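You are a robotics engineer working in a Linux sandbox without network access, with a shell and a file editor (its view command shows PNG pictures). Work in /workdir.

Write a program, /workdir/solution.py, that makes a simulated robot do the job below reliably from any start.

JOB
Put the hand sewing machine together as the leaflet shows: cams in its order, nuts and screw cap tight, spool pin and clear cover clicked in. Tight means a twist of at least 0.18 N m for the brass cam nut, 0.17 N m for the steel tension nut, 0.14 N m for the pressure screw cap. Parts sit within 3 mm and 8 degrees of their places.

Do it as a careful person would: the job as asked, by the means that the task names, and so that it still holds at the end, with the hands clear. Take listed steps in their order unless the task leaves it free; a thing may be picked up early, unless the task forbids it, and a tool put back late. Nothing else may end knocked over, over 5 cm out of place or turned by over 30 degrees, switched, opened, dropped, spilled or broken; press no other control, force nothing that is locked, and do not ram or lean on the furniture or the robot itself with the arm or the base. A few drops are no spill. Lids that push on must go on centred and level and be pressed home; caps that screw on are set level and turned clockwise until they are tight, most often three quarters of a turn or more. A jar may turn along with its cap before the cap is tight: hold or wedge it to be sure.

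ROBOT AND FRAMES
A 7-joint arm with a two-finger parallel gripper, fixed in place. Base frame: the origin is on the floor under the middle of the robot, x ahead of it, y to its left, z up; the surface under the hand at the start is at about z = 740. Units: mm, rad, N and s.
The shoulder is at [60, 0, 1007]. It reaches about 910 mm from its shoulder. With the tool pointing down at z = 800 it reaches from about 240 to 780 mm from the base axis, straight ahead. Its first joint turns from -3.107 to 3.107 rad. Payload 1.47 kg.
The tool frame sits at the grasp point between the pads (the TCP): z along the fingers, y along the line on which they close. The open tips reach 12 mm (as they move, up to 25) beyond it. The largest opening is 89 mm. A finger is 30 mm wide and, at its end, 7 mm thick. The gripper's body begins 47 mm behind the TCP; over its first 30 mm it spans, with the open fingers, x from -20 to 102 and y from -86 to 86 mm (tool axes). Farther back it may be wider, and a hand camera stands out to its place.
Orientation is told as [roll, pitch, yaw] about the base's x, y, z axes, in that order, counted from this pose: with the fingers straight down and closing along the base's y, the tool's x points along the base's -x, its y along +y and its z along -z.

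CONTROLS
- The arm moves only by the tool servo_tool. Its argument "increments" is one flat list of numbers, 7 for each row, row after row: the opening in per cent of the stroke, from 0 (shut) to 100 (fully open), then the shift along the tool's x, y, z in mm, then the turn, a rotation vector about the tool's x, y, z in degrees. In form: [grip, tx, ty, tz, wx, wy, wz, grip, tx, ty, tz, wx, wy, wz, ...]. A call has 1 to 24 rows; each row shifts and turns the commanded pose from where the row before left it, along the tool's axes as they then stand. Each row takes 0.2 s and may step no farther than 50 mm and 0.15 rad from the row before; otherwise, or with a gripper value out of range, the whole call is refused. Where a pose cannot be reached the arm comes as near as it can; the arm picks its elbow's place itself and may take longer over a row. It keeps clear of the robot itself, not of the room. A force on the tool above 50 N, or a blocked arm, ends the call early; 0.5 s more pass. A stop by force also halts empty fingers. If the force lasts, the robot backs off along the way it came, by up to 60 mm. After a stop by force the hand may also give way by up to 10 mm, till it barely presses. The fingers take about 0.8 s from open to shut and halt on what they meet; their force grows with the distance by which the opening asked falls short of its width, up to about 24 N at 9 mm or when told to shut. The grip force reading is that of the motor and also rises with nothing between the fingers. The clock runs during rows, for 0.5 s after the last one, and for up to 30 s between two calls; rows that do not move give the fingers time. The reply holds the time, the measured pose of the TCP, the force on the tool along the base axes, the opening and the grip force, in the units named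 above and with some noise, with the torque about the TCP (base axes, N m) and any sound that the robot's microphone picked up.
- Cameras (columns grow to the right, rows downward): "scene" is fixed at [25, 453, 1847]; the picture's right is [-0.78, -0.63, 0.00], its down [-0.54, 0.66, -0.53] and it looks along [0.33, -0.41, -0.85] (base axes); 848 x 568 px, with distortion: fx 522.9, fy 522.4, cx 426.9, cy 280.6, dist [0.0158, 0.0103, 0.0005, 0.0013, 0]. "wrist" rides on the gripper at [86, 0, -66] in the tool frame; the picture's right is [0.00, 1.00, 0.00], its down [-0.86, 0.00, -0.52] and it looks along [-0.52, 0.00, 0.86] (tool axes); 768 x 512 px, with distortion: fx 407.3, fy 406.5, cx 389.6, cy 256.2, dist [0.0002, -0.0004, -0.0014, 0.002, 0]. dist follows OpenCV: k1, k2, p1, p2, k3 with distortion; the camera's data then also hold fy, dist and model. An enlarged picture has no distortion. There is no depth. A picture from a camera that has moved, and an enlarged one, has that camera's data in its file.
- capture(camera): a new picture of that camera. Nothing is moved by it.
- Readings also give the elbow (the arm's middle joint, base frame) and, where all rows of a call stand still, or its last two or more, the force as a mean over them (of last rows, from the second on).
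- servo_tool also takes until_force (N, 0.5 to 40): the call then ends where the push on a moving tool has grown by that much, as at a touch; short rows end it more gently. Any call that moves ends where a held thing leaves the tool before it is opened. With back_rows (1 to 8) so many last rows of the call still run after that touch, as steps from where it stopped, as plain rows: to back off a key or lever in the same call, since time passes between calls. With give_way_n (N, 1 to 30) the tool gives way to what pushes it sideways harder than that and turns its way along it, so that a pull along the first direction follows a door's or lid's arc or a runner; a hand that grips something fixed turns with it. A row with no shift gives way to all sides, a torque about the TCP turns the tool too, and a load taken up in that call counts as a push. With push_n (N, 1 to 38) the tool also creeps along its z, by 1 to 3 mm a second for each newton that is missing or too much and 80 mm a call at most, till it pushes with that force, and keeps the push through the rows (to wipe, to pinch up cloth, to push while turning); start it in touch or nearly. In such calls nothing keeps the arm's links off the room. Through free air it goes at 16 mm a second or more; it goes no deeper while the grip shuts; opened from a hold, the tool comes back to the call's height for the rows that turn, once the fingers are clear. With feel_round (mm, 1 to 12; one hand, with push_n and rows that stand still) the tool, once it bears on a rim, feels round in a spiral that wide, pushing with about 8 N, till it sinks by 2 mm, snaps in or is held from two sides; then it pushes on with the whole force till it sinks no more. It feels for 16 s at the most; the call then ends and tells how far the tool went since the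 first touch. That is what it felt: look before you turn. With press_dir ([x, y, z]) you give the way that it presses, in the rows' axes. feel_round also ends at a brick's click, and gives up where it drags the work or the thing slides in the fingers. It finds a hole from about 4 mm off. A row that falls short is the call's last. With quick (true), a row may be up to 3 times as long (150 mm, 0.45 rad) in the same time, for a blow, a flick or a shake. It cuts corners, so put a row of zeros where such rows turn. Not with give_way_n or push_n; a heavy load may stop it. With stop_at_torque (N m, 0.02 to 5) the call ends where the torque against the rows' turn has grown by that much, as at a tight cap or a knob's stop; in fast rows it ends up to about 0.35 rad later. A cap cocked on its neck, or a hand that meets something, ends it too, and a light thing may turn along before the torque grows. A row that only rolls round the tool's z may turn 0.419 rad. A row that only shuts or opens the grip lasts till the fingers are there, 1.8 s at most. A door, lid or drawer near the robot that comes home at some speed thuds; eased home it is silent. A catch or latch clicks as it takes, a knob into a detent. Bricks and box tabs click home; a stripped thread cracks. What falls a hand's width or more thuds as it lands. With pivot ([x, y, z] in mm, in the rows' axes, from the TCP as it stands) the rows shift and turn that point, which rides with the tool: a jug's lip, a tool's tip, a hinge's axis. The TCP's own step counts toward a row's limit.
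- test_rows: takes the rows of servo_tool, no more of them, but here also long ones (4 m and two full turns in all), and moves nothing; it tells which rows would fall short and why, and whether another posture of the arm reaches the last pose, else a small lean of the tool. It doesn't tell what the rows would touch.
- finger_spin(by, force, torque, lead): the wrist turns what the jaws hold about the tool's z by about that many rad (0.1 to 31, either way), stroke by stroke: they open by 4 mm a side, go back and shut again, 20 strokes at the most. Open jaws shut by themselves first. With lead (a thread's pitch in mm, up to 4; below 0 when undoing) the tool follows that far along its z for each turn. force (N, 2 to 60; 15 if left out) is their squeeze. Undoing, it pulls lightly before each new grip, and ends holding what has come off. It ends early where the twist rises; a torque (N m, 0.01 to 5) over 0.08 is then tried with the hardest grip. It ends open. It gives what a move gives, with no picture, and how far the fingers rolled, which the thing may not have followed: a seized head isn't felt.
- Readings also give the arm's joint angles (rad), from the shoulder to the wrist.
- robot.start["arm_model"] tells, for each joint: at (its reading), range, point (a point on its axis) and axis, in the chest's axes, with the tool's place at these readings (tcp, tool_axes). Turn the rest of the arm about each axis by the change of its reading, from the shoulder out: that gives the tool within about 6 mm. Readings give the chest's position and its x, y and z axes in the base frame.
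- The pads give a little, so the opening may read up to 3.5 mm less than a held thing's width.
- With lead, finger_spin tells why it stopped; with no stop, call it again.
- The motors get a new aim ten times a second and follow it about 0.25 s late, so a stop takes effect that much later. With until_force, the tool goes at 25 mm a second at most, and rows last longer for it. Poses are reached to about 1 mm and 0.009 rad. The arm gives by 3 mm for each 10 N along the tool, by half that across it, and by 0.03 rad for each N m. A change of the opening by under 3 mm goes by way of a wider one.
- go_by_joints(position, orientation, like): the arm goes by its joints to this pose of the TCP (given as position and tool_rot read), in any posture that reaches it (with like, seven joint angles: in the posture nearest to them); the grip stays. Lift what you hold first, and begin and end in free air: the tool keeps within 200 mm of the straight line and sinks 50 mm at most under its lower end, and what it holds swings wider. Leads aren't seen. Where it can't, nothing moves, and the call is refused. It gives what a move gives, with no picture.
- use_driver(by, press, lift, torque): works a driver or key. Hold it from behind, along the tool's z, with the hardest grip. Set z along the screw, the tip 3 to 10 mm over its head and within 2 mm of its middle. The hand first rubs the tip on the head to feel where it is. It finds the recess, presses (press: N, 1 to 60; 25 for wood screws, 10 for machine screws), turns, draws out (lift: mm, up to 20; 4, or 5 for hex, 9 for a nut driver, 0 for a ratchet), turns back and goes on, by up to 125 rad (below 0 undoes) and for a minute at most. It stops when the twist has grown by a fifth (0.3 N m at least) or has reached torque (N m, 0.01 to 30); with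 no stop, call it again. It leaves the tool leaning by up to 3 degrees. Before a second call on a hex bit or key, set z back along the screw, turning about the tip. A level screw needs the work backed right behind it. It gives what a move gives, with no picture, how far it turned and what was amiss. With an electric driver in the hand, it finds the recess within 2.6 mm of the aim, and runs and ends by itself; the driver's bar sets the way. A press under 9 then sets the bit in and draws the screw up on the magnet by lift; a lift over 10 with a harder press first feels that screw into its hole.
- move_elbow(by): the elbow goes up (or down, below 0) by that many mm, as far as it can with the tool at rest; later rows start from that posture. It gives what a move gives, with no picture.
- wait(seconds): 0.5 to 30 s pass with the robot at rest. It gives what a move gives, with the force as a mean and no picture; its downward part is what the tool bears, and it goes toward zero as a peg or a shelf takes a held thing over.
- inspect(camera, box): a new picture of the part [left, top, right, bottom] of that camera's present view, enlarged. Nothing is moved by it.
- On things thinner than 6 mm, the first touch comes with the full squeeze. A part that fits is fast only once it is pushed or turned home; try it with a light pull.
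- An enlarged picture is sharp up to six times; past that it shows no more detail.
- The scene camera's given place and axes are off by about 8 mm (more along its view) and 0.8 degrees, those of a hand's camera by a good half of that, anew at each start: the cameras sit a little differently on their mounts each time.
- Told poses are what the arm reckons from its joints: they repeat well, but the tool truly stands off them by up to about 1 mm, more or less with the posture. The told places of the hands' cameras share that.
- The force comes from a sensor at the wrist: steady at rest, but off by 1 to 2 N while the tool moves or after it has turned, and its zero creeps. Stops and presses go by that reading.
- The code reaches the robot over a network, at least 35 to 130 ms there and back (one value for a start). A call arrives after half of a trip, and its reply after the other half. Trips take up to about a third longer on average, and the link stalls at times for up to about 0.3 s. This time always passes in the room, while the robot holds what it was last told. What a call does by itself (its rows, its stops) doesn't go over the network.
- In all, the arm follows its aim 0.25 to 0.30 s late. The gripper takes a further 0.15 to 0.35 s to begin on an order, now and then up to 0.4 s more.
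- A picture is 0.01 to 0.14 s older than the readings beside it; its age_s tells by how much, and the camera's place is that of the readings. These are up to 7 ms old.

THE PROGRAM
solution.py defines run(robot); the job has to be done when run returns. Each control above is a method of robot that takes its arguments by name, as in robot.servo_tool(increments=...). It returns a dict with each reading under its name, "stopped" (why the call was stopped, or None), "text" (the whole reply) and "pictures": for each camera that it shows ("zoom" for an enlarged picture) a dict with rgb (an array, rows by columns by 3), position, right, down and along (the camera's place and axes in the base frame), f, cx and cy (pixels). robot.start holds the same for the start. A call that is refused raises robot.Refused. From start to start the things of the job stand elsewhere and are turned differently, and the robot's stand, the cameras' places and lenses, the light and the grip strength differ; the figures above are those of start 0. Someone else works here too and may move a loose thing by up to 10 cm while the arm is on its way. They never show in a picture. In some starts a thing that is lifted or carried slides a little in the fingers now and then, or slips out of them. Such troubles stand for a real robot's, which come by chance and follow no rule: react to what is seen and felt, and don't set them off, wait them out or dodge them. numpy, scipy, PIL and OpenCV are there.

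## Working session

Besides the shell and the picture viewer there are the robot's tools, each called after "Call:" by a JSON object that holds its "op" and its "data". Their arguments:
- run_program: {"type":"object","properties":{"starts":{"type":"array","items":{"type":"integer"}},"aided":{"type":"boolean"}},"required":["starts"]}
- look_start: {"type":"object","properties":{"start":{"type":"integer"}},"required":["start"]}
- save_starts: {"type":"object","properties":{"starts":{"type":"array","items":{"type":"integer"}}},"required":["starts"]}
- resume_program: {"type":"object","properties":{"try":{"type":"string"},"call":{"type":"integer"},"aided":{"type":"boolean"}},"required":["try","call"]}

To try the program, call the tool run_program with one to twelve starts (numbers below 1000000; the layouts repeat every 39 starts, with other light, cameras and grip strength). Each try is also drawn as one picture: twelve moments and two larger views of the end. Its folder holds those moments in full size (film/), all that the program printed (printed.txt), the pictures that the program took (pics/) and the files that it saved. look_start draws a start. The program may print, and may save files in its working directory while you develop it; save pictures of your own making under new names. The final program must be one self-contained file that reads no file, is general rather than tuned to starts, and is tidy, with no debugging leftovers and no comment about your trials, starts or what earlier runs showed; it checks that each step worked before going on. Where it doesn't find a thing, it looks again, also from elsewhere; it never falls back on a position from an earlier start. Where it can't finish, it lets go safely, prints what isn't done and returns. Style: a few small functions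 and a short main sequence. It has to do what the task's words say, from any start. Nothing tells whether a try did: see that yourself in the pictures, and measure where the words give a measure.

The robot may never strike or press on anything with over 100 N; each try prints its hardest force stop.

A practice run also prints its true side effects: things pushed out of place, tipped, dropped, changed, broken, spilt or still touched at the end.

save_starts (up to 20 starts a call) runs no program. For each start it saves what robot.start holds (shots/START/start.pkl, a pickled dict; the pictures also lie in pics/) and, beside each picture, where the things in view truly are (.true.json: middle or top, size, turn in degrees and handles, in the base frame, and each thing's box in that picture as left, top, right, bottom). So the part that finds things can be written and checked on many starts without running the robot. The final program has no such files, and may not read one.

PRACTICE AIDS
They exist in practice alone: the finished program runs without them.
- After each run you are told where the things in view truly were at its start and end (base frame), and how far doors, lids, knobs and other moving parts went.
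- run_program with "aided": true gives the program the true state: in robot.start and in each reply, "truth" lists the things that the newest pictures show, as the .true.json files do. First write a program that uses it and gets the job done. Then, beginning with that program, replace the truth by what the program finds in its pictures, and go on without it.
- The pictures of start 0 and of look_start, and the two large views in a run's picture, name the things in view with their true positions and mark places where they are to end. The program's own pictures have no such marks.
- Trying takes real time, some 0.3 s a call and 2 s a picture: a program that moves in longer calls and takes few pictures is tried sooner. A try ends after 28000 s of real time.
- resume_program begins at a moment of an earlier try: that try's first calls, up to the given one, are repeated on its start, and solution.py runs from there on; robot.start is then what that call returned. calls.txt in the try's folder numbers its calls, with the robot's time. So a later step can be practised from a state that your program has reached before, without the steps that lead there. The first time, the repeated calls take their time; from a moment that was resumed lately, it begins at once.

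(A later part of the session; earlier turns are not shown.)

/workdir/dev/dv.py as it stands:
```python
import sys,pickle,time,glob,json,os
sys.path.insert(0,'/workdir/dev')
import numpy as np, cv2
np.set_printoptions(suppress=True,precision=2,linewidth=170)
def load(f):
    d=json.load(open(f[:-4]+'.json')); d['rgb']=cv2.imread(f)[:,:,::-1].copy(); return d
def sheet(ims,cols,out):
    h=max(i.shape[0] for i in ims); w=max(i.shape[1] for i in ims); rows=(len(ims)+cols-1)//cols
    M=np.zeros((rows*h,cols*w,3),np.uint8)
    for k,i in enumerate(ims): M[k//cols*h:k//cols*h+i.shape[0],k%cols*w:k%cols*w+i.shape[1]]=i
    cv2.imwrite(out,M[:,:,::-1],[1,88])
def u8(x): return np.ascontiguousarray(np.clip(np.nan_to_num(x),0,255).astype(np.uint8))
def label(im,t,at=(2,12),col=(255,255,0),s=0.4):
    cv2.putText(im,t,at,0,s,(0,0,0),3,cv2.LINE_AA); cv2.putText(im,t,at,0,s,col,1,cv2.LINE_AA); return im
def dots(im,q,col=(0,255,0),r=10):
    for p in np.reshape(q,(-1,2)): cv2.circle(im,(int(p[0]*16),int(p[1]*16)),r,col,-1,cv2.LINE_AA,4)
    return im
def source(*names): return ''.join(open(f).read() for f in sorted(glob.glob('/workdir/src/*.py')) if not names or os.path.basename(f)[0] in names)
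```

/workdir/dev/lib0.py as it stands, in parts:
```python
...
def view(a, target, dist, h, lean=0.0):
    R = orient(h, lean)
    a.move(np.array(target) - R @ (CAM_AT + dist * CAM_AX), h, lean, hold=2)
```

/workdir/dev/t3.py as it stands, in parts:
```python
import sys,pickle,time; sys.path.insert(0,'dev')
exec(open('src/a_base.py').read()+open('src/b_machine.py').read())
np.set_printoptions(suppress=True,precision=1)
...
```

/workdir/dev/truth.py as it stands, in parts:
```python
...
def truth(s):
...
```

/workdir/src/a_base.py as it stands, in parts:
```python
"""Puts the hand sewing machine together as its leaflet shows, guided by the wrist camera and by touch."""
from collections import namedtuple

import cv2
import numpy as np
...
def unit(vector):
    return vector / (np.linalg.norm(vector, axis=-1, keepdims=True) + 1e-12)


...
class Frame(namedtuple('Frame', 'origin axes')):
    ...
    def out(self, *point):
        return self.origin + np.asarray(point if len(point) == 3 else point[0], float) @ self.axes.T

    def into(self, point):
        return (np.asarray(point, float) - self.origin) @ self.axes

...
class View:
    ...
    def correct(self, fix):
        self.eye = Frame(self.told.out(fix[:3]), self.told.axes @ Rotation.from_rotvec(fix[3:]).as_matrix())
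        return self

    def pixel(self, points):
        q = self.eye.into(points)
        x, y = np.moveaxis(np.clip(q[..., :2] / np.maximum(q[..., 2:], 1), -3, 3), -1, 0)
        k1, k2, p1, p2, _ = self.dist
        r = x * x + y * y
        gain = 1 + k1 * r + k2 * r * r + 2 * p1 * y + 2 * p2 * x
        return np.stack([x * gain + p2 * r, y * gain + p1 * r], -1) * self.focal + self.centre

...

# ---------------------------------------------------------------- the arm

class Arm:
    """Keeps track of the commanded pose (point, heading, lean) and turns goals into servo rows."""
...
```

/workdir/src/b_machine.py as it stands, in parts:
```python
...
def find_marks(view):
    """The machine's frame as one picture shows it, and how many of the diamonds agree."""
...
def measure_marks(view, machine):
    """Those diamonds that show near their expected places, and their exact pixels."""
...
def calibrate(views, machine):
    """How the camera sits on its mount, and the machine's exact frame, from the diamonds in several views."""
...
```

Call:
{"op": "run_program", "data": {"starts": [0,1,2,3,4,5,6,7,8,9,10,11], "aided": true}}

```text
start 0: the program ran to its end; ended at 29 s after 24 calls; force stops 0; side effects: none; picture: runs/014_start0/film.png
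truly, at the start (base frame, mm): bobbin case middle [272.0, 218.0, 747.0], turned 106.0 degrees; orange bobbin middle [288.0, 344.0, 746.0], turned 146.0 degrees; bobbin cover plate middle [519.0, 198.0, 758.0], turned -90.0 degrees; blue stitch cam middle [455.0, 282.0, 753.0], turned -90.0 degrees; yellow stitch cam middle [401.0, 386.0, 744.0], turned 176.0 degrees; red stitch cam middle [274.0, 57.0, 744.0], turned 40.0 degrees; white stitch cam middle [668.0, 129.0, 744.0], turned -24.0 degrees; green stitch cam middle [391.0, 282.0, 753.0], turned -90.0 degrees; tension disc middle [327.0, -398.0, 758.0], turned -90.0 degrees; tension disc middle [391.0, -398.0, 758.0], turned -90.0 degrees; spring cup middle [401.0, 228.0, 757.0], turned -7.0 degrees; red spool felt middle [455.0, -398.0, 758.0], turned -90.0 degrees; teal thread spool middle [273.0, -446.0, 768.0], turned 131.0 degrees; wooden crank handle middle [327.0, -482.0, 761.0], turned 91.0 degrees; brass cam nut middle [624.0, -260.0, 747.0], turned 11.0 degrees; clear cam cover middle [455.0, -482.0, 779.0], turned -90.0 degrees
truly, at the end (base frame, mm): bobbin case middle [272.0, 218.0, 747.0], turned 106.0 degrees; orange bobbin middle [288.0, 344.0, 746.0], turned 146.0 degrees; bobbin cover plate middle [519.0, 198.0, 758.0], turned -90.0 degrees; blue stitch cam middle [455.0, 282.0, 753.0], turned -90.0 degrees; yellow stitch cam middle [401.0, 386.0, 744.0], turned 176.0 degrees; red stitch cam middle [274.0, 57.0, 744.0], turned 40.0 degrees; white stitch cam middle [668.0, 129.0, 744.0], turned -24.0 degrees; green stitch cam middle [391.0, 282.0, 753.0], turned -90.0 degrees; tension disc middle [327.0, -398.0, 758.0], turned -90.0 degrees; tension disc middle [391.0, -398.0, 758.0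], turned -90.0 degrees; spring cup middle [401.0, 228.0, 757.0], turned -7.0 degrees; red spool felt middle [455.0, -398.0, 758.0], turned -90.0 degrees; teal thread spool middle [273.0, -446.0, 768.0], turned 131.0 degrees; wooden crank handle middle [327.0, -482.0, 761.0], turned 91.0 degrees; brass cam nut middle [624.0, -260.0, 747.0], turned 11.0 degrees; clear cam cover middle [455.0, -482.0, 779.0], turned -90.0 degrees
16 48 153 186

start 1: the program ran to its end; ended at 29 s after 24 calls; force stops 0; side effects: none; picture: runs/014_start1/film.png
truly, at the start (base frame, mm): bobbin case middle [172.0, 377.0, 747.0], turned 180.0 degrees; orange bobbin middle [492.0, 627.0, 746.0], turned -22.0 degrees; bobbin cover plate middle [262.0, 613.0, 758.0], turned -45.0 degrees; blue stitch cam middle [43.0, 645.0, 744.0], turned 147.0 degrees; yellow stitch cam middle [144.0, 604.0, 753.0], turned 94.0 degrees; red stitch cam middle [106.0, 536.0, 753.0], turned 118.0 degrees; white stitch cam middle [111.0, 709.0, 744.0], turned 35.0 degrees; green stitch cam middle [219.0, 566.0, 753.0], turned 125.0 degrees; tension disc middle [548.0, 56.0, 758.0], turned -45.0 degrees; tension disc middle [593.0, 101.0, 758.0], turned -45.0 degrees; spring cup middle [329.0, 268.0, 748.0], turned 143.0 degrees; red spool felt middle [639.0, 146.0, 758.0], turned -45.0 degrees; teal thread spool middle [759.0, 199.0, 777.0], turned 37.0 degrees; wooden crank handle middle [607.0, -4.0, 761.0], turned 135.0 degrees; brass cam nut middle [433.0, 128.0, 747.0], turned -177.0 degrees; clear cam cover middle [698.0, 87.0, 779.0], turned -45.0 degrees
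truly, at the end (base frame, mm): bobbin case middle [172.0, 377.0, 747.0], turned 180.0 degrees; orange bobbin middle [492.0, 627.0, 746.0], turned -22.0 degrees; bobbin cover plate middle [262.0, 613.0, 758.0], turned -45.0 degrees; blue stitch cam middle [43.0, 645.0, 744.0], turned 147.0 degrees; yellow stitch cam middle [144.0, 604.0, 753.0], turned 94.0 degrees; red stitch cam middle [106.0, 536.0, 753.0], turned 118.0 degrees; white stitch cam middle [111.0, 709.0, 744.0], turned 35.0 degrees; green stitch cam middle [219.0, 566.0, 753.0], turned 125.0 degrees; tension disc middle [548.0, 56.0, 758.0], turned -45.0 degrees; tension disc middle [593.0, 101.0, 758.0], turned -45.0 degrees; spring cup middle [329.0, 268.0, 748.0], turned 143.0 degrees; red spool felt middle [639.0, 146.0, 758.0], turned -45.0 degrees; teal thread spool middle [759.0, 199.0, 777.0], turned 37.0 degrees; wooden crank handle middle [607.0, -4.0, 761.0], turned 135.0 degrees; brass cam nut middle [433.0, 128.0, 747.0], turned -177.0 degrees; clear cam cover middle [698.0, 87.0, 779.0], turned -45.0 degrees
16 48 111 150

start 2: the program ran to its end; ended at 26 s after 24 calls; force stops 0; side effects: none; picture: runs/014_start2/film.png
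truly, at the start (base frame, mm): bobbin case middle [-3.0, 629.0, 747.0], turned 46.0 degrees; orange bobbin middle [65.0, 556.0, 755.0], turned 116.0 degrees; bobbin cover plate middle [436.0, 592.0, 749.0], turned -74.0 degrees; blue stitch cam middle [113.0, 354.0, 744.0], turned -157.0 degrees; yellow stitch cam middle [213.0, 682.0, 753.0], turned -45.0 degrees; red stitch cam middle [156.0, 488.0, 753.0], turned 98.0 degrees; white stitch cam middle [168.0, 637.0, 753.0], turned -45.0 degrees; green stitch cam middle [292.0, 234.0, 744.0], turned -133.0 degrees; tension disc middle [513.0, 20.0, 758.0], turned -45.0 degrees; tension disc middle [558.0, 66.0, 758.0], turned -45.0 degrees; spring cup middle [79.0, 641.0, 748.0], turned 93.0 degrees; red spool felt middle [603.0, 111.0, 758.0], turned -45.0 degrees; teal thread spool middle [709.0, 172.0, 777.0], turned -77.0 degrees; wooden crank handle middle [572.0, -39.0, 761.0], turned 57.0 degrees; brass cam nut middle [611.0, 338.0, 747.0], turned 52.0 degrees; clear cam cover middle [663.0, 51.0, 779.0], turned -45.0 degrees
truly, at the end (base frame, mm): bobbin case middle [-3.0, 629.0, 747.0], turned 46.0 degrees; orange bobbin middle [65.0, 556.0, 755.0], turned 116.0 degrees; bobbin cover plate middle [436.0, 592.0, 749.0], turned -74.0 degrees; blue stitch cam middle [113.0, 354.0, 744.0], turned -157.0 degrees; yellow stitch cam middle [213.0, 682.0, 753.0], turned -45.0 degrees; red stitch cam middle [156.0, 488.0, 753.0], turned 98.0 degrees; white stitch cam middle [168.0, 637.0, 753.0], turned -45.0 degrees; green stitch cam middle [292.0, 234.0, 744.0], turned -133.0 degrees; tension disc middle [513.0, 20.0, 758.0], turned -45.0 degrees; tension disc middle [558.0, 66.0, 758.0], turned -45.0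 degrees; spring cup middle [79.0, 641.0, 748.0], turned 93.0 degrees; red spool felt middle [603.0, 111.0, 758.0], turned -45.0 degrees; teal thread spool middle [709.0, 172.0, 777.0], turned -77.0 degrees; brass cam nut middle [611.0, 338.0, 747.0], turned 52.0 degrees; clear cam cover middle [663.0, 51.0, 779.0], turned -45.0 degrees; steel tension nut middle [814.0, 116.0, 747.0], turned 91.0 degrees
17 46 113 150

start 3: the program ran to its end; ended at 25 s after 24 calls; force stops 0; side effects: none; picture: runs/014_start3/film.png
truly, at the start (base frame, mm): bobbin case middle [168.0, 582.0, 756.0], turned -39.0 degrees; orange bobbin middle [280.0, 267.0, 746.0], turned -157.0 degrees; bobbin cover plate middle [256.0, 601.0, 758.0], turned -43.0 degrees; blue stitch cam middle [90.0, 531.0, 753.0], turned -157.0 degrees; yellow stitch cam middle [238.0, 705.0, 753.0], turned -43.0 degrees; red stitch cam middle [30.0, 630.0, 744.0], turned -81.0 degrees; white stitch cam middle [195.0, 658.0, 753.0], turned -43.0 degrees; green stitch cam middle [93.0, 705.0, 744.0], turned -132.0 degrees; tension disc middle [548.0, 56.0, 758.0], turned -45.0 degrees; tension disc middle [593.0, 101.0, 758.0], turned -45.0 degrees; spring cup middle [189.0, 537.0, 757.0], turned 131.0 degrees; red spool felt middle [639.0, 146.0, 758.0], turned -45.0 degrees; teal thread spool middle [675.0, 216.0, 777.0], turned -8.0 degrees; wooden crank handle middle [607.0, -4.0, 761.0], turned 135.0 degrees; brass cam nut middle [654.0, 395.0, 747.0], turned 62.0 degrees; clear cam cover middle [698.0, 87.0, 779.0], turned -45.0 degrees
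truly, at the end (base frame, mm): bobbin case middle [168.0, 582.0, 756.0], turned -39.0 degrees; orange bobbin middle [280.0, 267.0, 746.0], turned -157.0 degrees; bobbin cover plate middle [256.0, 601.0, 758.0], turned -43.0 degrees; blue stitch cam middle [90.0, 531.0, 753.0], turned -157.0 degrees; yellow stitch cam middle [238.0, 705.0, 753.0], turned -43.0 degrees; red stitch cam middle [30.0, 630.0, 744.0], turned -81.0 degrees; white stitch cam middle [195.0, 658.0, 753.0], turned -43.0 degrees; green stitch cam middle [93.0, 705.0, 744.0], turned -132.0 degrees; tension disc middle [548.0, 56.0, 758.0], turned -45.0 degrees; tension disc middle [593.0, 101.0, 758.0], turned -45.0 degrees; spring cup middle [189.0, 537.0, 757.0], turned 131.0 degrees; red spool felt middle [639.0, 146.0, 758.0], turned -45.0 degrees; teal thread spool middle [675.0, 216.0, 777.0], turned -8.0 degrees; wooden crank handle middle [607.0, -4.0, 761.0], turned 135.0 degrees; brass cam nut middle [654.0, 395.0, 747.0], turned 62.0 degrees; clear cam cover middle [698.0, 87.0, 779.0], turned -45.0 degrees
16 45 77 112

start 4: the program ran to its end; ended at 31 s after 24 calls; force stops 0; side effects: none; picture: runs/014_start4/film.png
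truly, at the start (base frame, mm): bobbin case middle [461.0, 488.0, 756.0], turned -143.0 degrees; orange bobbin middle [427.0, 388.0, 755.0], turned -17.0 degrees; bobbin cover plate middle [591.0, 390.0, 758.0], turned -89.0 degrees; blue stitch cam middle [526.0, 473.0, 753.0], turned -89.0 degrees; yellow stitch cam middle [543.0, 582.0, 744.0], turned 132.0 degrees; red stitch cam middle [398.0, 472.0, 753.0], turned -89.0 degrees; white stitch cam middle [590.0, 474.0, 753.0], turned -89.0 degrees; green stitch cam middle [456.0, 570.0, 744.0], turned 144.0 degrees; tension disc middle [377.0, -198.0, 758.0], turned -90.0 degrees; tension disc middle [441.0, -198.0, 758.0], turned -90.0 degrees; spring cup middle [331.0, 542.0, 748.0], turned 118.0 degrees; red spool felt middle [505.0, -198.0, 758.0], turned -90.0 degrees; teal thread spool middle [584.0, -364.0, 768.0], turned 86.0 degrees; wooden crank handle middle [377.0, -282.0, 761.0], turned 90.0 degrees; clear cam cover middle [505.0, -282.0, 779.0], turned -90.0 degrees; steel tension nut middle [610.0, -197.0, 755.0], turned -139.0 degrees
truly, at the end (base frame, mm): bobbin case middle [461.0, 488.0, 756.0], turned -143.0 degrees; orange bobbin middle [427.0, 388.0, 755.0], turned -17.0 degrees; bobbin cover plate middle [591.0, 390.0, 758.0], turned -89.0 degrees; blue stitch cam middle [526.0, 473.0, 753.0], turned -89.0 degrees; yellow stitch cam middle [543.0, 582.0, 744.0], turned 132.0 degrees; red stitch cam middle [398.0, 472.0, 753.0], turned -89.0 degrees; white stitch cam middle [590.0, 474.0, 753.0], turned -89.0 degrees; green stitch cam middle [456.0, 570.0, 744.0], turned 144.0 degrees; tension disc middle [377.0, -198.0, 758.0], turned -90.0 degrees; tension disc middle [441.0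, -198.0, 758.0], turned -90.0 degrees; spring cup middle [331.0, 542.0, 748.0], turned 118.0 degrees; red spool felt middle [505.0, -198.0, 758.0], turned -90.0 degrees; teal thread spool middle [584.0, -364.0, 768.0], turned 86.0 degrees; wooden crank handle middle [377.0, -282.0, 761.0], turned 90.0 degrees; brass cam nut middle [674.0, -47.0, 747.0], turned -98.0 degrees; clear cam cover middle [505.0, -282.0, 779.0], turned -90.0 degrees
18 46 150 185

start 5: the program ran to its end; ended at 26 s after 24 calls; force stops 0; side effects: none; picture: runs/014_start5/film.png
truly, at the start (base frame, mm): bobbin case middle [264.0, 395.0, 747.0], turned 27.0 degrees; orange bobbin middle [276.0, 323.0, 746.0], turned 17.0 degrees; bobbin cover plate middle [526.0, 362.0, 758.0], turned -78.0 degrees; blue stitch cam middle [382.0, 343.0, 753.0], turned 53.0 degrees; yellow stitch cam middle [387.0, 434.0, 753.0], turned -174.0 degrees; red stitch cam middle [310.0, 499.0, 744.0], turned -170.0 degrees; white stitch cam middle [627.0, 214.0, 744.0], turned -14.0 degrees; green stitch cam middle [281.0, 262.0, 744.0], turned -111.0 degrees; tension disc middle [327.0, -248.0, 758.0], turned -90.0 degrees; tension disc middle [391.0, -248.0, 758.0], turned -90.0 degrees; spring cup middle [447.0, 350.0, 757.0], turned 107.0 degrees; red spool felt middle [455.0, -248.0, 758.0], turned -90.0 degrees; teal thread spool middle [539.0, -307.0, 777.0], turned 173.0 degrees; wooden crank handle middle [327.0, -332.0, 761.0], turned 90.0 degrees; brass cam nut middle [303.0, 67.0, 747.0], turned 148.0 degrees; clear cam cover middle [455.0, -332.0, 779.0], turned -90.0 degrees
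truly, at the end (base frame, mm): bobbin case middle [264.0, 395.0, 747.0], turned 27.0 degrees; orange bobbin middle [276.0, 323.0, 746.0], turned 17.0 degrees; bobbin cover plate middle [526.0, 362.0, 758.0], turned -78.0 degrees; blue stitch cam middle [382.0, 343.0, 753.0], turned 53.0 degrees; yellow stitch cam middle [387.0, 434.0, 753.0], turned -174.0 degrees; red stitch cam middle [310.0, 499.0, 744.0], turned -170.0 degrees; white stitch cam middle [627.0, 214.0, 744.0], turned -14.0 degrees; green stitch cam middle [281.0, 262.0, 744.0], turned -111.0 degrees; tension disc middle [327.0, -248.0, 758.0], turned -90.0 degrees; tension disc middle [391.0, -248.0, 758.0], turned -90.0 degrees; spring cup middle [447.0, 350.0, 757.0], turned 107.0 degrees; red spool felt middle [455.0, -248.0, 758.0], turned -90.0 degrees; teal thread spool middle [539.0, -307.0, 777.0], turned 173.0 degrees; brass cam nut middle [303.0, 67.0, 747.0], turned 148.0 degrees; clear cam cover middle [455.0, -332.0, 779.0], turned -90.0 degrees; steel tension nut middle [598.0, -265.0, 755.0], turned -73.0 degrees
16 47 149 183

start 6: the program ran to its end; ended at 27 s after 24 calls; force stops 0; side effects: none; picture: runs/014_start6/film.png
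truly, at the start (base frame, mm): bobbin case middle [150.0, 347.0, 747.0], turned -99.0 degrees; orange bobbin middle [-53.0, 505.0, 746.0], turned 39.0 degrees; bobbin cover plate middle [29.0, 627.0, 758.0], turned 30.0 degrees; blue stitch cam middle [332.0, 692.0, 744.0], turned -115.0 degrees; yellow stitch cam middle [142.0, 753.0, 753.0], turned -45.0 degrees; red stitch cam middle [-39.0, 572.0, 753.0], turned -45.0 degrees; white stitch cam middle [-118.0, 616.0, 744.0], turned -24.0 degrees; green stitch cam middle [-24.0, 723.0, 744.0], turned 134.0 degrees; tension disc middle [433.0, 102.0, 758.0], turned -47.0 degrees; tension disc middle [479.0, 146.0, 758.0], turned -47.0 degrees; spring cup middle [147.0, 626.0, 757.0], turned -124.0 degrees; red spool felt middle [526.0, 190.0, 758.0], turned -47.0 degrees; teal thread spool middle [730.0, 162.0, 768.0], turned -103.0 degrees; wooden crank handle middle [490.0, 41.0, 761.0], turned 132.0 degrees; brass cam nut middle [607.0, 270.0, 755.0], turned 151.0 degrees; clear cam cover middle [583.0, 129.0, 779.0], turned -47.0 degrees
truly, at the end (base frame, mm): bobbin case middle [150.0, 347.0, 747.0], turned -99.0 degrees; orange bobbin middle [-53.0, 505.0, 746.0], turned 39.0 degrees; bobbin cover plate middle [29.0, 627.0, 758.0], turned 30.0 degrees; blue stitch cam middle [332.0, 692.0, 744.0], turned -115.0 degrees; yellow stitch cam middle [142.0, 753.0, 753.0], turned -45.0 degrees; red stitch cam middle [-39.0, 572.0, 753.0], turned -45.0 degrees; white stitch cam middle [-118.0, 616.0, 744.0], turned -24.0 degrees; green stitch cam middle [-24.0, 723.0, 744.0], turned 134.0 degrees; tension disc middle [433.0, 102.0, 758.0], turned -47.0 degrees; tension disc middle [479.0, 146.0, 758.0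], turned -47.0 degrees; spring cup middle [147.0, 626.0, 757.0], turned -124.0 degrees; red spool felt middle [526.0, 190.0, 758.0], turned -47.0 degrees; teal thread spool middle [730.0, 162.0, 768.0], turned -103.0 degrees; wooden crank handle middle [490.0, 41.0, 761.0], turned 132.0 degrees; brass cam nut middle [607.0, 270.0, 755.0], turned 151.0 degrees; clear cam cover middle [583.0, 129.0, 779.0], turned -47.0 degrees
17 48 76 113

start 7: the program ran to its end; ended at 29 s after 24 calls; force stops 0; side effects: none; picture: runs/014_start7/film.png
truly, at the start (base frame, mm): bobbin case middle [612.0, 130.0, 747.0], turned -122.0 degrees; orange bobbin middle [304.0, 347.0, 746.0], turned -137.0 degrees; bobbin cover plate middle [469.0, 198.0, 758.0], turned -90.0 degrees; blue stitch cam middle [370.0, 301.0, 753.0], turned 69.0 degrees; yellow stitch cam middle [533.0, 282.0, 753.0], turned -90.0 degrees; red stitch cam middle [418.0, 372.0, 744.0], turned -76.0 degrees; white stitch cam middle [385.0, 207.0, 753.0], turned 52.0 degrees; green stitch cam middle [292.0, 218.0, 753.0], turned -13.0 degrees; tension disc middle [277.0, -398.0, 758.0], turned -90.0 degrees; tension disc middle [341.0, -398.0, 758.0], turned -90.0 degrees; spring cup middle [241.0, -72.0, 748.0], turned 38.0 degrees; red spool felt middle [405.0, -398.0, 758.0], turned -90.0 degrees; teal thread spool middle [469.0, -482.0, 777.0], turned -90.0 degrees; wooden crank handle middle [277.0, -482.0, 761.0], turned 90.0 degrees; brass cam nut middle [487.0, -424.0, 755.0], turned 80.0 degrees; clear cam cover middle [489.0, -594.0, 770.0], turned 95.0 degrees
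truly, at the end (base frame, mm): bobbin case middle [612.0, 130.0, 747.0], turned -122.0 degrees; orange bobbin middle [304.0, 347.0, 746.0], turned -137.0 degrees; bobbin cover plate middle [469.0, 198.0, 758.0], turned -90.0 degrees; blue stitch cam middle [370.0, 301.0, 753.0], turned 69.0 degrees; yellow stitch cam middle [533.0, 282.0, 753.0], turned -90.0 degrees; red stitch cam middle [418.0, 372.0, 744.0], turned -76.0 degrees; white stitch cam middle [385.0, 207.0, 753.0], turned 52.0 degrees; green stitch cam middle [292.0, 218.0, 753.0], turned -13.0 degrees; tension disc middle [341.0, -398.0, 758.0], turned -90.0 degrees; spring cup middle [241.0, -72.0, 748.0], turned 38.0 degrees; red spool felt middle [405.0, -398.0, 758.0], turned -90.0 degrees; teal thread spool middle [469.0, -482.0, 777.0], turned -90.0 degrees; brass cam nut middle [487.0, -424.0, 755.0], turned 80.0 degrees; clear cam cover middle [489.0, -594.0, 770.0], turned 95.0 degrees; steel tension nut middle [548.0, -438.0, 755.0], turned 176.0 degrees; pressure screw cap middle [577.0, 79.0, 752.0], turned -164.0 degrees
16 48 155 188

start 8: the program ran to its end; ended at 26 s after 24 calls; force stops 0; side effects: none; picture: runs/014_start8/film.png
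truly, at the start (base frame, mm): bobbin case middle [61.0, 451.0, 756.0], turned -124.0 degrees; orange bobbin middle [191.0, 790.0, 746.0], turned -122.0 degrees; bobbin cover plate middle [227.0, 578.0, 758.0], turned -45.0 degrees; blue stitch cam middle [54.0, 659.0, 744.0], turned -148.0 degrees; yellow stitch cam middle [142.0, 592.0, 753.0], turned 79.0 degrees; red stitch cam middle [171.0, 499.0, 753.0], turned 170.0 degrees; white stitch cam middle [83.0, 546.0, 753.0], turned 41.0 degrees; green stitch cam middle [-39.0, 549.0, 744.0], turned -42.0 degrees; tension disc middle [513.0, 21.0, 758.0], turned -45.0 degrees; tension disc middle [558.0, 66.0, 758.0], turned -45.0 degrees; spring cup middle [509.0, 605.0, 748.0], turned 118.0 degrees; red spool felt middle [603.0, 111.0, 758.0], turned -45.0 degrees; teal thread spool middle [735.0, 110.0, 777.0], turned -129.0 degrees; wooden crank handle middle [572.0, -39.0, 761.0], turned 135.0 degrees; brass cam nut middle [799.0, 95.0, 747.0], turned 136.0 degrees; clear cam cover middle [663.0, 52.0, 779.0], turned -45.0 degrees
truly, at the end (base frame, mm): bobbin case middle [61.0, 451.0, 756.0], turned -124.0 degrees; orange bobbin middle [191.0, 790.0, 746.0], turned -122.0 degrees; bobbin cover plate middle [227.0, 578.0, 758.0], turned -45.0 degrees; blue stitch cam middle [54.0, 659.0, 744.0], turned -148.0 degrees; yellow stitch cam middle [142.0, 592.0, 753.0], turned 79.0 degrees; red stitch cam middle [171.0, 499.0, 753.0], turned 170.0 degrees; white stitch cam middle [83.0, 546.0, 753.0], turned 41.0 degrees; green stitch cam middle [-39.0, 549.0, 744.0], turned -42.0 degrees; tension disc middle [513.0, 21.0, 758.0], turned -45.0 degrees; tension disc middle [558.0, 66.0, 758.0], turned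 -45.0 degrees; spring cup middle [509.0, 605.0, 748.0], turned 118.0 degrees; red spool felt middle [603.0, 111.0, 758.0], turned -45.0 degrees; teal thread spool middle [735.0, 110.0, 777.0], turned -129.0 degrees; brass cam nut middle [799.0, 95.0, 747.0], turned 136.0 degrees; clear cam cover middle [663.0, 52.0, 779.0], turned -45.0 degrees; steel tension nut middle [670.0, 199.0, 755.0], turned -118.0 degrees
16 48 76 111

start 9: the program ran to its end; ended at 27 s after 24 calls; force stops 0; side effects: none; picture: runs/014_start9/film.png
truly, at the start (base frame, mm): bobbin case middle [273.0, 145.0, 747.0], turned -125.0 degrees; orange bobbin middle [323.0, 276.0, 755.0], turned 119.0 degrees; bobbin cover plate middle [416.0, 289.0, 758.0], turned -70.0 degrees; blue stitch cam middle [457.0, 378.0, 744.0], turned -121.0 degrees; yellow stitch cam middle [583.0, 282.0, 753.0], turned -90.0 degrees; red stitch cam middle [345.0, 376.0, 744.0], turned -144.0 degrees; white stitch cam middle [629.0, 91.0, 744.0], turned -129.0 degrees; green stitch cam middle [456.0, 176.0, 753.0], turned 99.0 degrees; tension disc middle [327.0, -398.0, 758.0], turned -90.0 degrees; tension disc middle [391.0, -398.0, 758.0], turned -90.0 degrees; spring cup middle [271.0, 321.0, 748.0], turned -128.0 degrees; red spool felt middle [455.0, -398.0, 758.0], turned -90.0 degrees; teal thread spool middle [565.0, -584.0, 768.0], turned 82.0 degrees; wooden crank handle middle [327.0, -482.0, 761.0], turned 89.0 degrees; brass cam nut middle [537.0, -399.0, 755.0], turned -93.0 degrees; clear cam cover middle [455.0, -482.0, 779.0], turned -90.0 degrees
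truly, at the end (base frame, mm): bobbin case middle [273.0, 145.0, 747.0], turned -125.0 degrees; orange bobbin middle [323.0, 276.0, 755.0], turned 119.0 degrees; bobbin cover plate middle [416.0, 289.0, 758.0], turned -70.0 degrees; blue stitch cam middle [457.0, 378.0, 744.0], turned -121.0 degrees; yellow stitch cam middle [583.0, 282.0, 753.0], turned -90.0 degrees; red stitch cam middle [345.0, 376.0, 744.0], turned -144.0 degrees; white stitch cam middle [629.0, 91.0, 744.0], turned -129.0 degrees; green stitch cam middle [456.0, 176.0, 753.0], turned 99.0 degrees; tension disc middle [391.0, -398.0, 758.0], turned -90.0 degrees; spring cup middle [271.0, 321.0, 748.0], turned -128.0 degrees; red spool felt middle [455.0, -398.0, 758.0], turned -90.0 degrees; teal thread spool middle [565.0, -584.0, 768.0], turned 82.0 degrees; wooden crank handle middle [327.0, -482.0, 761.0], turned 89.0 degrees; brass cam nut middle [537.0, -399.0, 755.0], turned -93.0 degrees; clear cam cover middle [455.0, -482.0, 779.0], turned -90.0 degrees; steel tension nut middle [552.0, -448.0, 755.0], turned 8.0 degrees
16 47 109 147

start 10: the program ran to its end; ended at 29 s after 24 calls; force stops 0; side effects: none; picture: runs/014_start10/film.png
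truly, at the start (base frame, mm): bobbin case middle [53.0, 667.0, 756.0], turned -149.0 degrees; orange bobbin middle [187.0, 374.0, 746.0], turned -101.0 degrees; bobbin cover plate middle [166.0, 666.0, 758.0], turned 93.0 degrees; blue stitch cam middle [-43.0, 701.0, 744.0], turned -141.0 degrees; yellow stitch cam middle [193.0, 802.0, 753.0], turned -44.0 degrees; red stitch cam middle [16.0, 616.0, 753.0], turned -44.0 degrees; white stitch cam middle [355.0, 674.0, 744.0], turned -125.0 degrees; green stitch cam middle [31.0, 741.0, 744.0], turned 149.0 degrees; tension disc middle [477.0, 126.0, 758.0], turned -45.0 degrees; tension disc middle [523.0, 172.0, 758.0], turned -45.0 degrees; spring cup middle [108.0, 724.0, 757.0], turned 0.0 degrees; red spool felt middle [568.0, 217.0, 758.0], turned -45.0 degrees; teal thread spool middle [690.0, 223.0, 777.0], turned 76.0 degrees; wooden crank handle middle [537.0, 67.0, 761.0], turned 136.0 degrees; brass cam nut middle [586.0, 427.0, 747.0], turned 16.0 degrees; clear cam cover middle [627.0, 158.0, 779.0], turned -45.0 degrees
truly, at the end (base frame, mm): bobbin case middle [53.0, 667.0, 756.0], turned -149.0 degrees; orange bobbin middle [187.0, 374.0, 746.0], turned -101.0 degrees; bobbin cover plate middle [166.0, 666.0, 758.0], turned 93.0 degrees; blue stitch cam middle [-43.0, 701.0, 744.0], turned -141.0 degrees; yellow stitch cam middle [193.0, 802.0, 753.0], turned -44.0 degrees; red stitch cam middle [16.0, 616.0, 753.0], turned -44.0 degrees; white stitch cam middle [355.0, 674.0, 744.0], turned -125.0 degrees; green stitch cam middle [31.0, 741.0, 744.0], turned 149.0 degrees; tension disc middle [477.0, 126.0, 758.0], turned -45.0 degrees; tension disc middle [523.0, 172.0, 758.0], turned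 -45.0 degrees; spring cup middle [108.0, 724.0, 757.0], turned 0.0 degrees; red spool felt middle [568.0, 217.0, 758.0], turned -45.0 degrees; teal thread spool middle [690.0, 223.0, 777.0], turned 76.0 degrees; wooden crank handle middle [537.0, 67.0, 761.0], turned 136.0 degrees; brass cam nut middle [586.0, 427.0, 747.0], turned 16.0 degrees; clear cam cover middle [627.0, 158.0, 779.0], turned -45.0 degrees
16 48 112 152

start 11: the program ran to its end; ended at 30 s after 24 calls; force stops 0; side effects: none; picture: runs/014_start11/film.png
truly, at the start (base frame, mm): bobbin case middle [242.0, 258.0, 747.0], turned 166.0 degrees; orange bobbin middle [427.0, 402.0, 755.0], turned -130.0 degrees; bobbin cover plate middle [482.0, 402.0, 758.0], turned -91.0 degrees; blue stitch cam middle [374.0, 495.0, 753.0], turned 12.0 degrees; yellow stitch cam middle [576.0, 296.0, 744.0], turned 64.0 degrees; red stitch cam middle [235.0, 322.0, 744.0], turned 144.0 degrees; white stitch cam middle [358.0, 417.0, 753.0], turned 140.0 degrees; green stitch cam middle [293.0, 508.0, 753.0], turned 143.0 degrees; tension disc middle [277.0, -198.0, 758.0], turned -90.0 degrees; tension disc middle [341.0, -198.0, 758.0], turned -90.0 degrees; spring cup middle [361.0, 588.0, 748.0], turned 96.0 degrees; red spool felt middle [405.0, -198.0, 758.0], turned -90.0 degrees; wooden crank handle middle [277.0, -282.0, 761.0], turned 90.0 degrees; brass cam nut middle [480.0, -254.0, 755.0], turned -121.0 degrees; clear cam cover middle [479.0, -386.0, 770.0], turned 4.0 degrees; steel tension nut middle [588.0, -62.0, 747.0], turned 20.0 degrees
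truly, at the end (base frame, mm): bobbin case middle [242.0, 258.0, 747.0], turned 166.0 degrees; orange bobbin middle [427.0, 402.0, 755.0], turned -130.0 degrees; bobbin cover plate middle [482.0, 402.0, 758.0], turned -91.0 degrees; blue stitch cam middle [374.0, 495.0, 753.0], turned 12.0 degrees; yellow stitch cam middle [576.0, 296.0, 744.0], turned 64.0 degrees; red stitch cam middle [235.0, 322.0, 744.0], turned 144.0 degrees; white stitch cam middle [358.0, 417.0, 753.0], turned 140.0 degrees; green stitch cam middle [293.0, 508.0, 753.0], turned 143.0 degrees; tension disc middle [277.0, -198.0, 758.0], turned -90.0 degrees; tension disc middle [341.0, -198.0, 758.0], turned -90.0 degrees; spring cup middle [361.0, 588.0, 748.0], turned 96.0 degrees; red spool felt middle [405.0, -198.0, 758.0], turned -90.0 degrees; wooden crank handle middle [277.0, -282.0, 761.0], turned 90.0 degrees; brass cam nut middle [480.0, -254.0, 755.0], turned -121.0 degrees; clear cam cover middle [479.0, -386.0, 770.0], turned 4.0 degrees; steel tension nut middle [588.0, -62.0, 747.0], turned 20.0 degrees
19 48 77 117
```

```bash
cd /workdir; tail -qn1 runs/014*/printed.txt; python3 -c "
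import json,numpy as np
for m in json.load(open('runs/014_start7/truth.json'))['meta']: print(np.round(m[2],1).tolist(),m[3:])"
```

```text
16 48 153 186
16 48 111 150
16 48 112 152
19 48 77 117
17 46 113 150
16 45 77 112
18 46 150 185
16 47 149 183
17 48 76 113
16 48 155 188
16 48 76 111
16 47 109 147
[0.0, -0.7, 0.0, 2.1, 0.0, 1.2, 0.0] [[-97.9, -1.9, 1258.9], 4.3, None, [-0.1, -0.1, 0.0]]
[-0.2, -0.9, -0.1, 2.6, 0.1, 0.8, -0.3] [[-139.2, 36.0, 1224.9], 6.4, None, [-0.3, -0.6, -0.0]]
[0.1, -0.5, -0.3, 2.1, 0.4, 1.4, -1.5] [[-38.0, -22.0, 1286.8], 9.4, None, [-0.2, -0.2, 0.0]]
[0.7, -0.5, 0.0, 2.2, 0.0, 1.0, -0.0] [[-23.2, -67.0, 1285.1], 12.1, None, [-0.1, 0.5, 0.1]]
[0.3, -0.9, 0.0, 2.2, 0.0, 1.7, -0.0] [[-134.0, -56.0, 1225.0], 13.9, None, [-0.2, -0.3, 0.5]]
[0.2, -0.2, -0.0, 2.0, -0.0, 0.8, 0.0] [[49.0, -3.1, 1304.1], 15.9, None, [0.4, -0.2, 0.5]]
[-0.3, -0.2, -0.0, 2.0, -0.0, 0.8, 0.0] [[61.1, -0.9, 1305.0], 18.3, None, [0.2, 1.5, 0.3]]
[-0.3, -0.6, 0.2, 2.2, -0.4, 1.2, 1.2] [[-46.1, 45.0, 1281.1], 21.4, None, [-0.1, -0.4, 0.4]]
[-0.6, -0.7, -0.0, 2.1, -0.0, 1.6, 0.0] [[-63.8, 92.0, 1261.1], 23.6, None, [-0.1, -0.6, -0.1]]
[-0.9, -0.1, -0.1, 1.8, -0.0, 1.0, 0.0] [[70.0, -17.9, 1304.0], 26.1, None, [-0.2, 0.9, 0.4]]
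[-1.7, 0.3, 0.7, 1.5, 0.7, 1.0, -1.3] [[78.0, -139.9, 1269.2], 28.6, None, [0.4, 0.6, 0.6]]
```

```bash
cd /workdir; cat > dev/t7.py <<'E'
from dv import *
fs=sorted(glob.glob('runs/007_start0/pics/*_zoom.png')); print(len(fs))
ims=[]
for f in fs[:40]:
    im=cv2.imread(f)[:,:,::-1]; ims.append(label(u8(cv2.resize(im[56:456,184:584],(236,236),interpolation=cv2.INTER_AREA)),f[-12:-9]))
sheet(ims,8,'v/a.jpg')
fs=sorted(glob.glob('runs/009_start0/pics/*_zoom.png')); print(len(fs))
sheet([label(u8(cv2.resize(cv2.imread(f)[:,128:640,::-1],(310,310),interpolation=cv2.INTER_AREA)),f[-12:-9]) for f in fs[:24]],6,'v/b.jpg')
E
python3 dev/t7.py
```

```text
24
18
```

View /workdir/v/a.jpg

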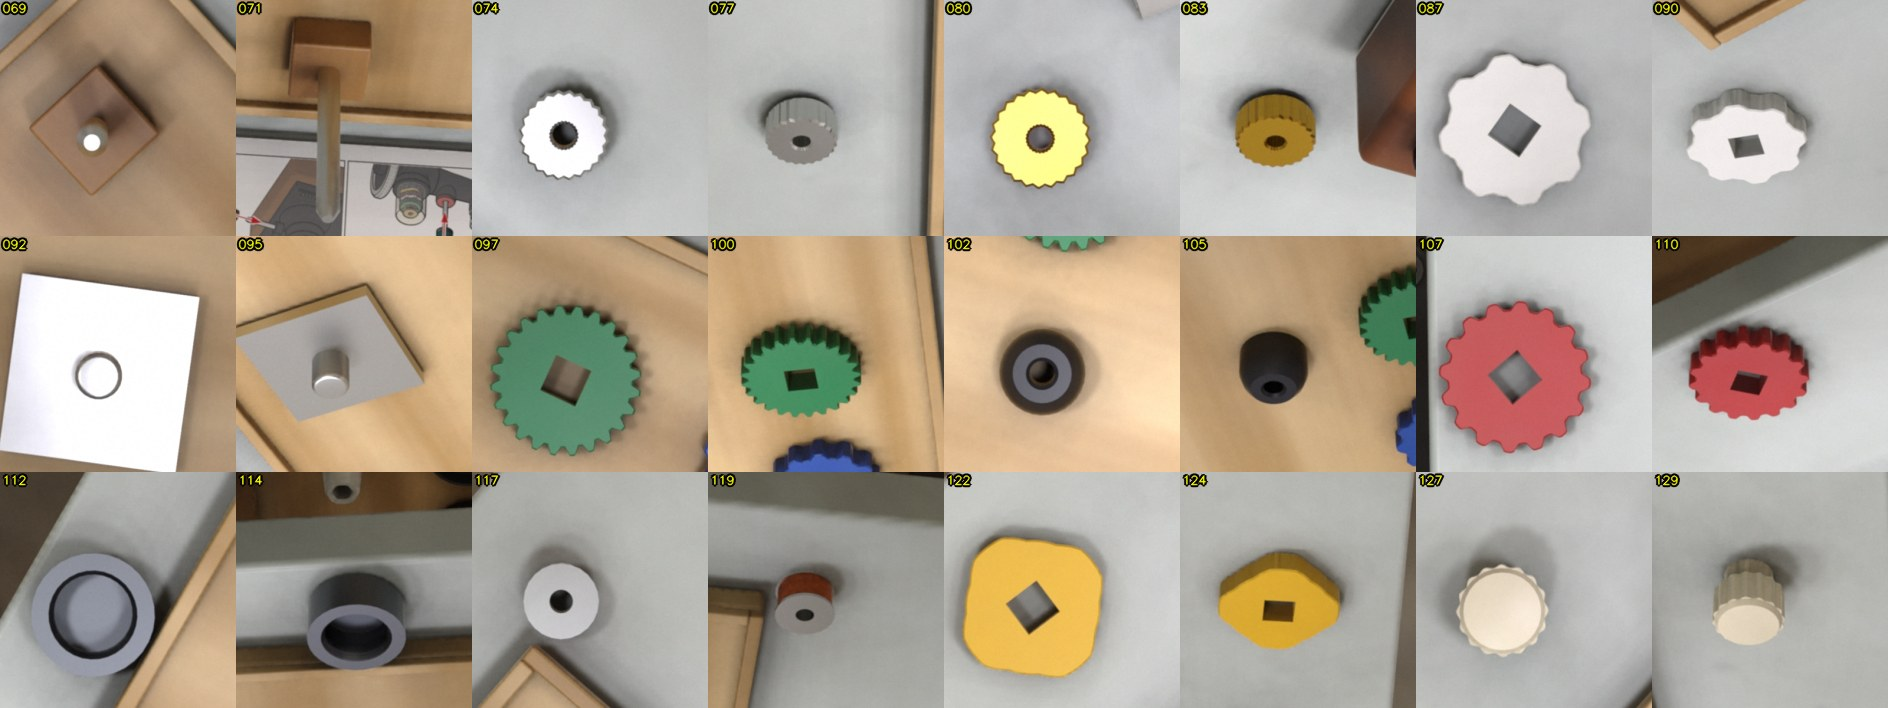

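View /workdir/v/b.jpg

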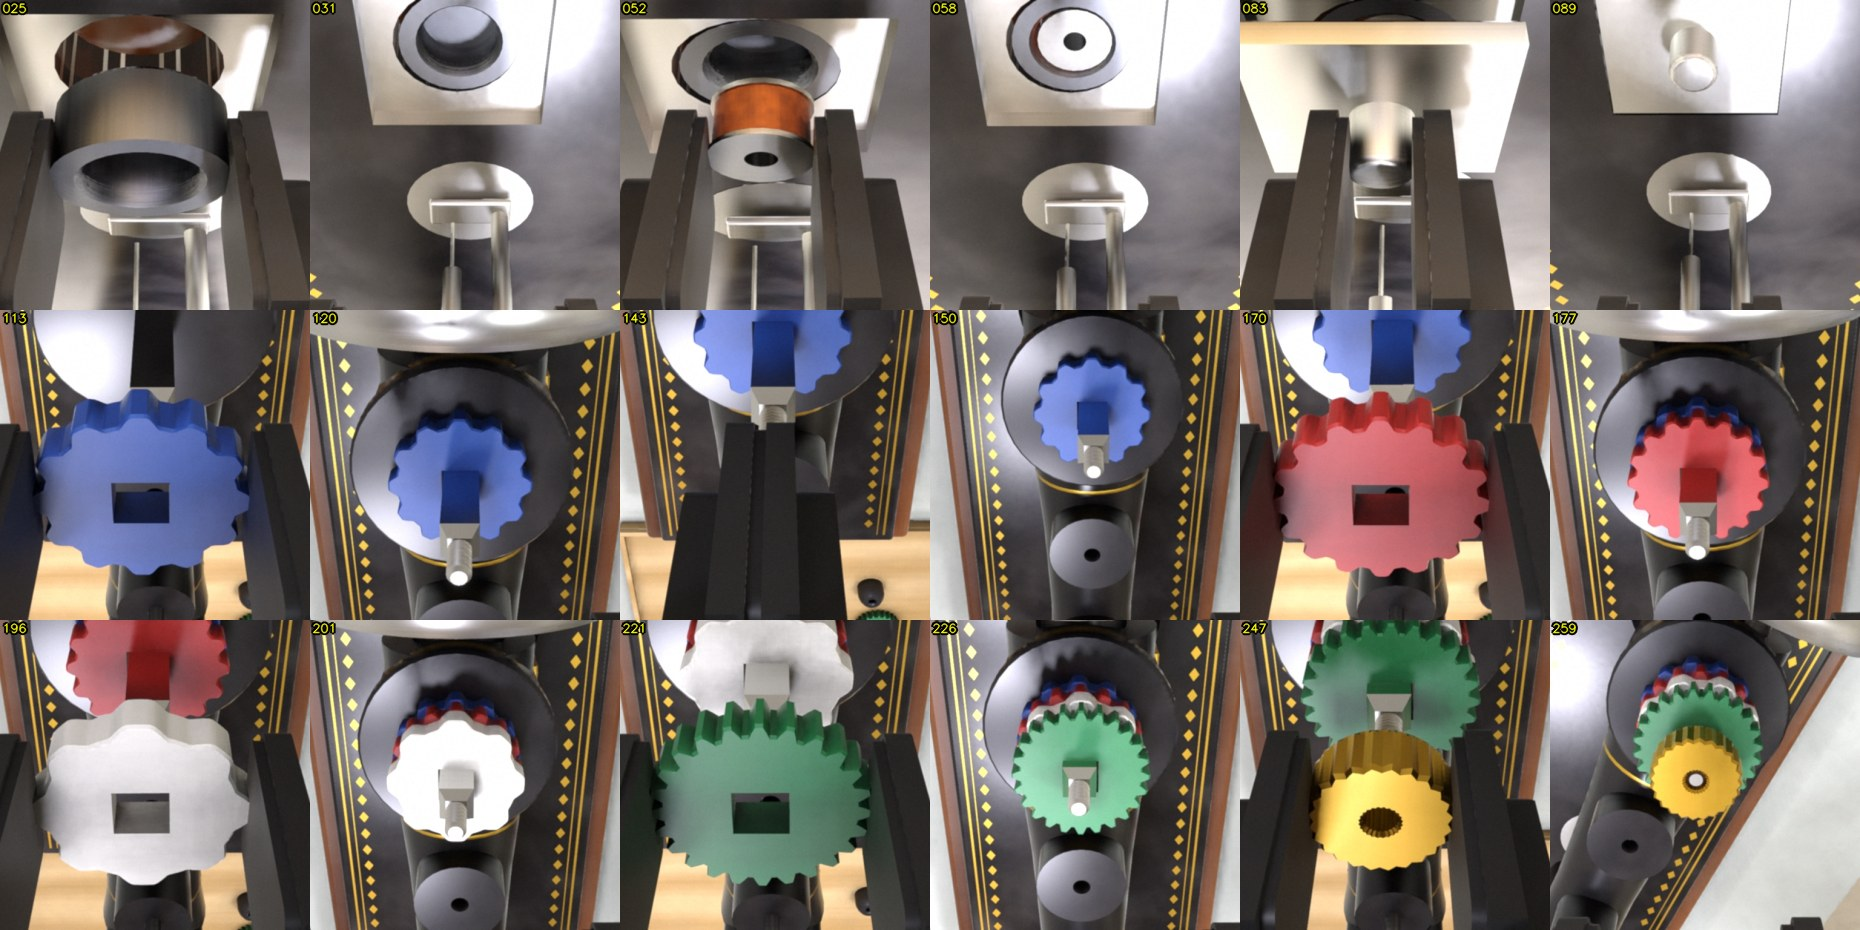

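```bash
cd /workdir; python3 - <<'E'
s=open('src/a_base.py').read()
s=s.replace('''

# ---------------------------------------------------------------- the arm''','''
    def trace(self, edges, reach):
        """For edge elements (pairs of near points): the picture's edge within `reach` mm across each.

        Returns the pixels found, the normals, and weights that turn pixels into mm (0 where no edge shows)."""
        ends = self.pixel(edges)
        normals = unit((ends[:, 1] - ends[:, 0]) @ [[0, 1], [-1, 0]])
        scale = self.focal[0] / self.eye.into(edges[:, 0])[:, 2].mean()
        steps = np.arange(-int(reach * scale) - 3, int(reach * scale) + 3.1, 0.5)
        where = (ends[:, :1] + normals[:, None] * steps[:, None]).astype(np.float32)
        profile = cv2.remap(self.soft, where[..., 0], where[..., 1], cv2.INTER_CUBIC, borderMode=cv2.BORDER_REPLICATE)
        slope = np.linalg.norm(profile[:, 2:] - profile[:, :-2], axis=2)
        crest = (slope[:, 1:-1] >= slope[:, 2:]) & (slope[:, 1:-1] >= slope[:, :-2])
        liking = np.sqrt(slope[:, 1:-1]) * np.exp(-0.5 * (steps[2:-2] / (reach * scale)) ** 2) * crest
        best = liking.argmax(1)
        before, at, after = (slope[np.arange(len(best)), best + k] for k in range(3))
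        shift = steps[best + 2] + np.clip(0.25 * (before - after) / np.minimum(before - 2 * at + after, -1e-6), -1, 1)
        shown = (at > self.grain) & (liking.max(1) > 0) & self.holds(ends[:, 0])
        return ends[:, 0] + normals * shift[:, None], normals, shown / scale

    def holds(self, pixels, margin=4):
        return ((pixels > margin) & (pixels < np.array(self.rgb.shape[1::-1]) - margin)).all(-1)

    @cached_property
    def soft(self):
        return cv2.GaussianBlur(np.sqrt(self.rgb.astype(np.float32)) * 16, (0, 0), 1.2)

    @cached_property
    def grain(self):
        """The slope that an edge must have to stand out from the picture's noise."""
        return 1.0 + 3 * np.median(np.linalg.norm(np.diff(self.soft[::8], axis=1), axis=2))


def misfit(view, edges, traced):
    """How far, in mm, the edge elements lie from the traced edges."""
    pixels, normals, weights = traced
    return ((view.pixel(edges[:, 0]) - pixels) * normals).sum(1) * weights


def line(start, end, count=10):
    """Edge elements along a straight line."""
    points = np.linspace(start, end, count)
    return np.stack([points, points + 0.1 * unit(points[-1] - points[0])], 1)


# ---------------------------------------------------------------- the arm''').replace("from collections import namedtuple\n","from collections import namedtuple\nfrom functools import cached_property\n")
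open('src/a_base.py','w').write(s)
E
cat >> dev/dv.py <<'E'
def views(d,fix=np.zeros(6),G=None):
    m=json.load(open(d+'/truth.json'))['meta']; fs=sorted(glob.glob(d+'/pics/*_wrist.png'))[1:]
    return [G['View'](load(f),fix,G['Frame'](np.array(k[0]),np.array(k[1]))) for f,k in zip(fs,m)]
E
cat > dev/t8.py <<'E'
from dv import *
exec(source('a','b'))
def fingers(x):
    return np.concatenate([np.concatenate([line([14.3+x[0]*.67,s*47.5,11+x[0]*.74],[14.3+x[0]*.67,s*50,11+x[0]*.74],5),line([8,s*(44.4+x[1])+x[3],10.5],[-8,s*(44.4+x[1])+x[3],10.5]),line([14.5,s*(51.4+x[2])+x[4],7],[14.5,s*(51.4+x[2])+x[4],-5])]) for s in(-1,1)])
X=[]
for d in sorted(glob.glob('runs/014_start*')):
    V=views(d,G=globals()); fix,M,n,e=calibrate(V[:8],find_marks(V[1])[0])
    res=[]
    for v in V:
        m,p=measure_marks(v.correct(fix),M); 
        res.append(np.median(p-v.pixel(M.out(m)),0) if len(m)>8 else [0,0])
    x=np.zeros(5)
    for reach in (2.5,1.5,.7):
        T=[v.trace(v.tool.out(fingers(x)),reach) for v in V]
        s=least_squares(lambda x:np.concatenate([misfit(v,v.tool.out(fingers(x)),t) for v,t in zip(V,T)]),x,loss='cauchy',f_scale=reach/5); x=s.x
    X.append(x); print(d[-7:],fix[:3],(fix[3:]*1000).round(1),M.origin,round(np.degrees(M.yaw),2),round(e,2),np.abs(res).max().round(1),x,np.median(np.abs(s.fun)).round(2),V[0].grain.round(1))
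print(np.mean(X,0),np.median(X,0),np.std(X,0))
E
python3 dev/t8.py
```

```text
_start0 [ 4.16 -3.14 -0.69] [1.7 6.1 0.2] [485.69 -66.24 739.83] -89.97 0.06 0.4 [ 0.72 -0.08  1.49  0.03 -0.1 ] 0.2 2.9
_start1 [ 1.7   2.6  -3.83] [-4.9 -2.9 -6.3] [426.34 401.76 741.61] -45.06 0.11 0.4 [1.06 0.66 2.23 0.57 0.41] 0.22 4.0
start10 [-1.64 -5.83 -2.47] [-1.1 -1.1  4.6] [357.16 473.48 739.96] -45.07 0.09 2.4 [ 2.09 -0.95  0.32  0.69 -2.04] 0.18 2.9
start11 [ 2.47 -1.99 -2.4 ] [-7.3  9.4 -0.2] [436.3  134.2  740.31] -90.0 0.11 0.6 [ 1.22 -0.09  2.09 -0.14 -0.45] 0.31 2.7
_start2 [-1.14 -2.48  7.27] [-4.5 -9.5  4.3] [389.94 366.8  739.98] -44.98 0.11 1.0 [ 0.18 -0.28  0.81  0.72  0.61] 0.22 2.8
_start3 [-0.99  2.65 -9.92] [ -7.7 -12.8  -1.3] [427.28 402.54 741.38] -45.02 0.11 0.6 [ 1.26  0.33 -0.21  1.71 -0.86] 0.17 3.0
_start4 [-3.12  3.37  1.57] [-1.8 11.8 -1. ] [535.84 134.56 740.91] -90.03 0.11 0.8 [ 0.86  0.3   1.83 -0.7  -0.72] 0.26 3.3
_start5 [1.59 0.16 7.32] [-4.2  3.2 -0.6] [484.23  80.94 739.96] -89.93 0.17 1.4 [-0.3   0.5  -1.24  1.89 -0.41] 0.16 3.1
_start6 [-4.48  0.16  2.09] [1.  5.8 0.6] [319.85 438.16 743.02] -44.96 0.26 1.8 [-1.31  0.64 -0.27  0.05  0.75] 0.17 3.4
_start7 [ 0.62 -0.47 -0.99] [-4.4 -0.5  6.3] [433.83 -65.56 739.88] -89.95 0.1 0.9 [ 0.64 -0.15  1.47 -0.46 -0.58] 0.22 3.0
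_start8 [-5.24 -6.36 -1.36] [-9.6 -8.   6.1] [390.31 366.42 740.04] -44.87 0.14 0.8 [ 0.34 -0.04  1.27  1.73  1.94] 0.17 3.2
_start9 [ 5.06 -0.95 -2.73] [-11.2   3.7  -0.7] [486.51 -65.1  741.8 ] -90.02 0.17 1.7 [ 0.05  0.4   1.38 -1.15 -1.48] 0.23 3.2
[ 0.57  0.1   0.93  0.41 -0.24] [ 0.68  0.13  1.32  0.31 -0.43] [0.83 0.44 1.02 0.95 1.02]
```

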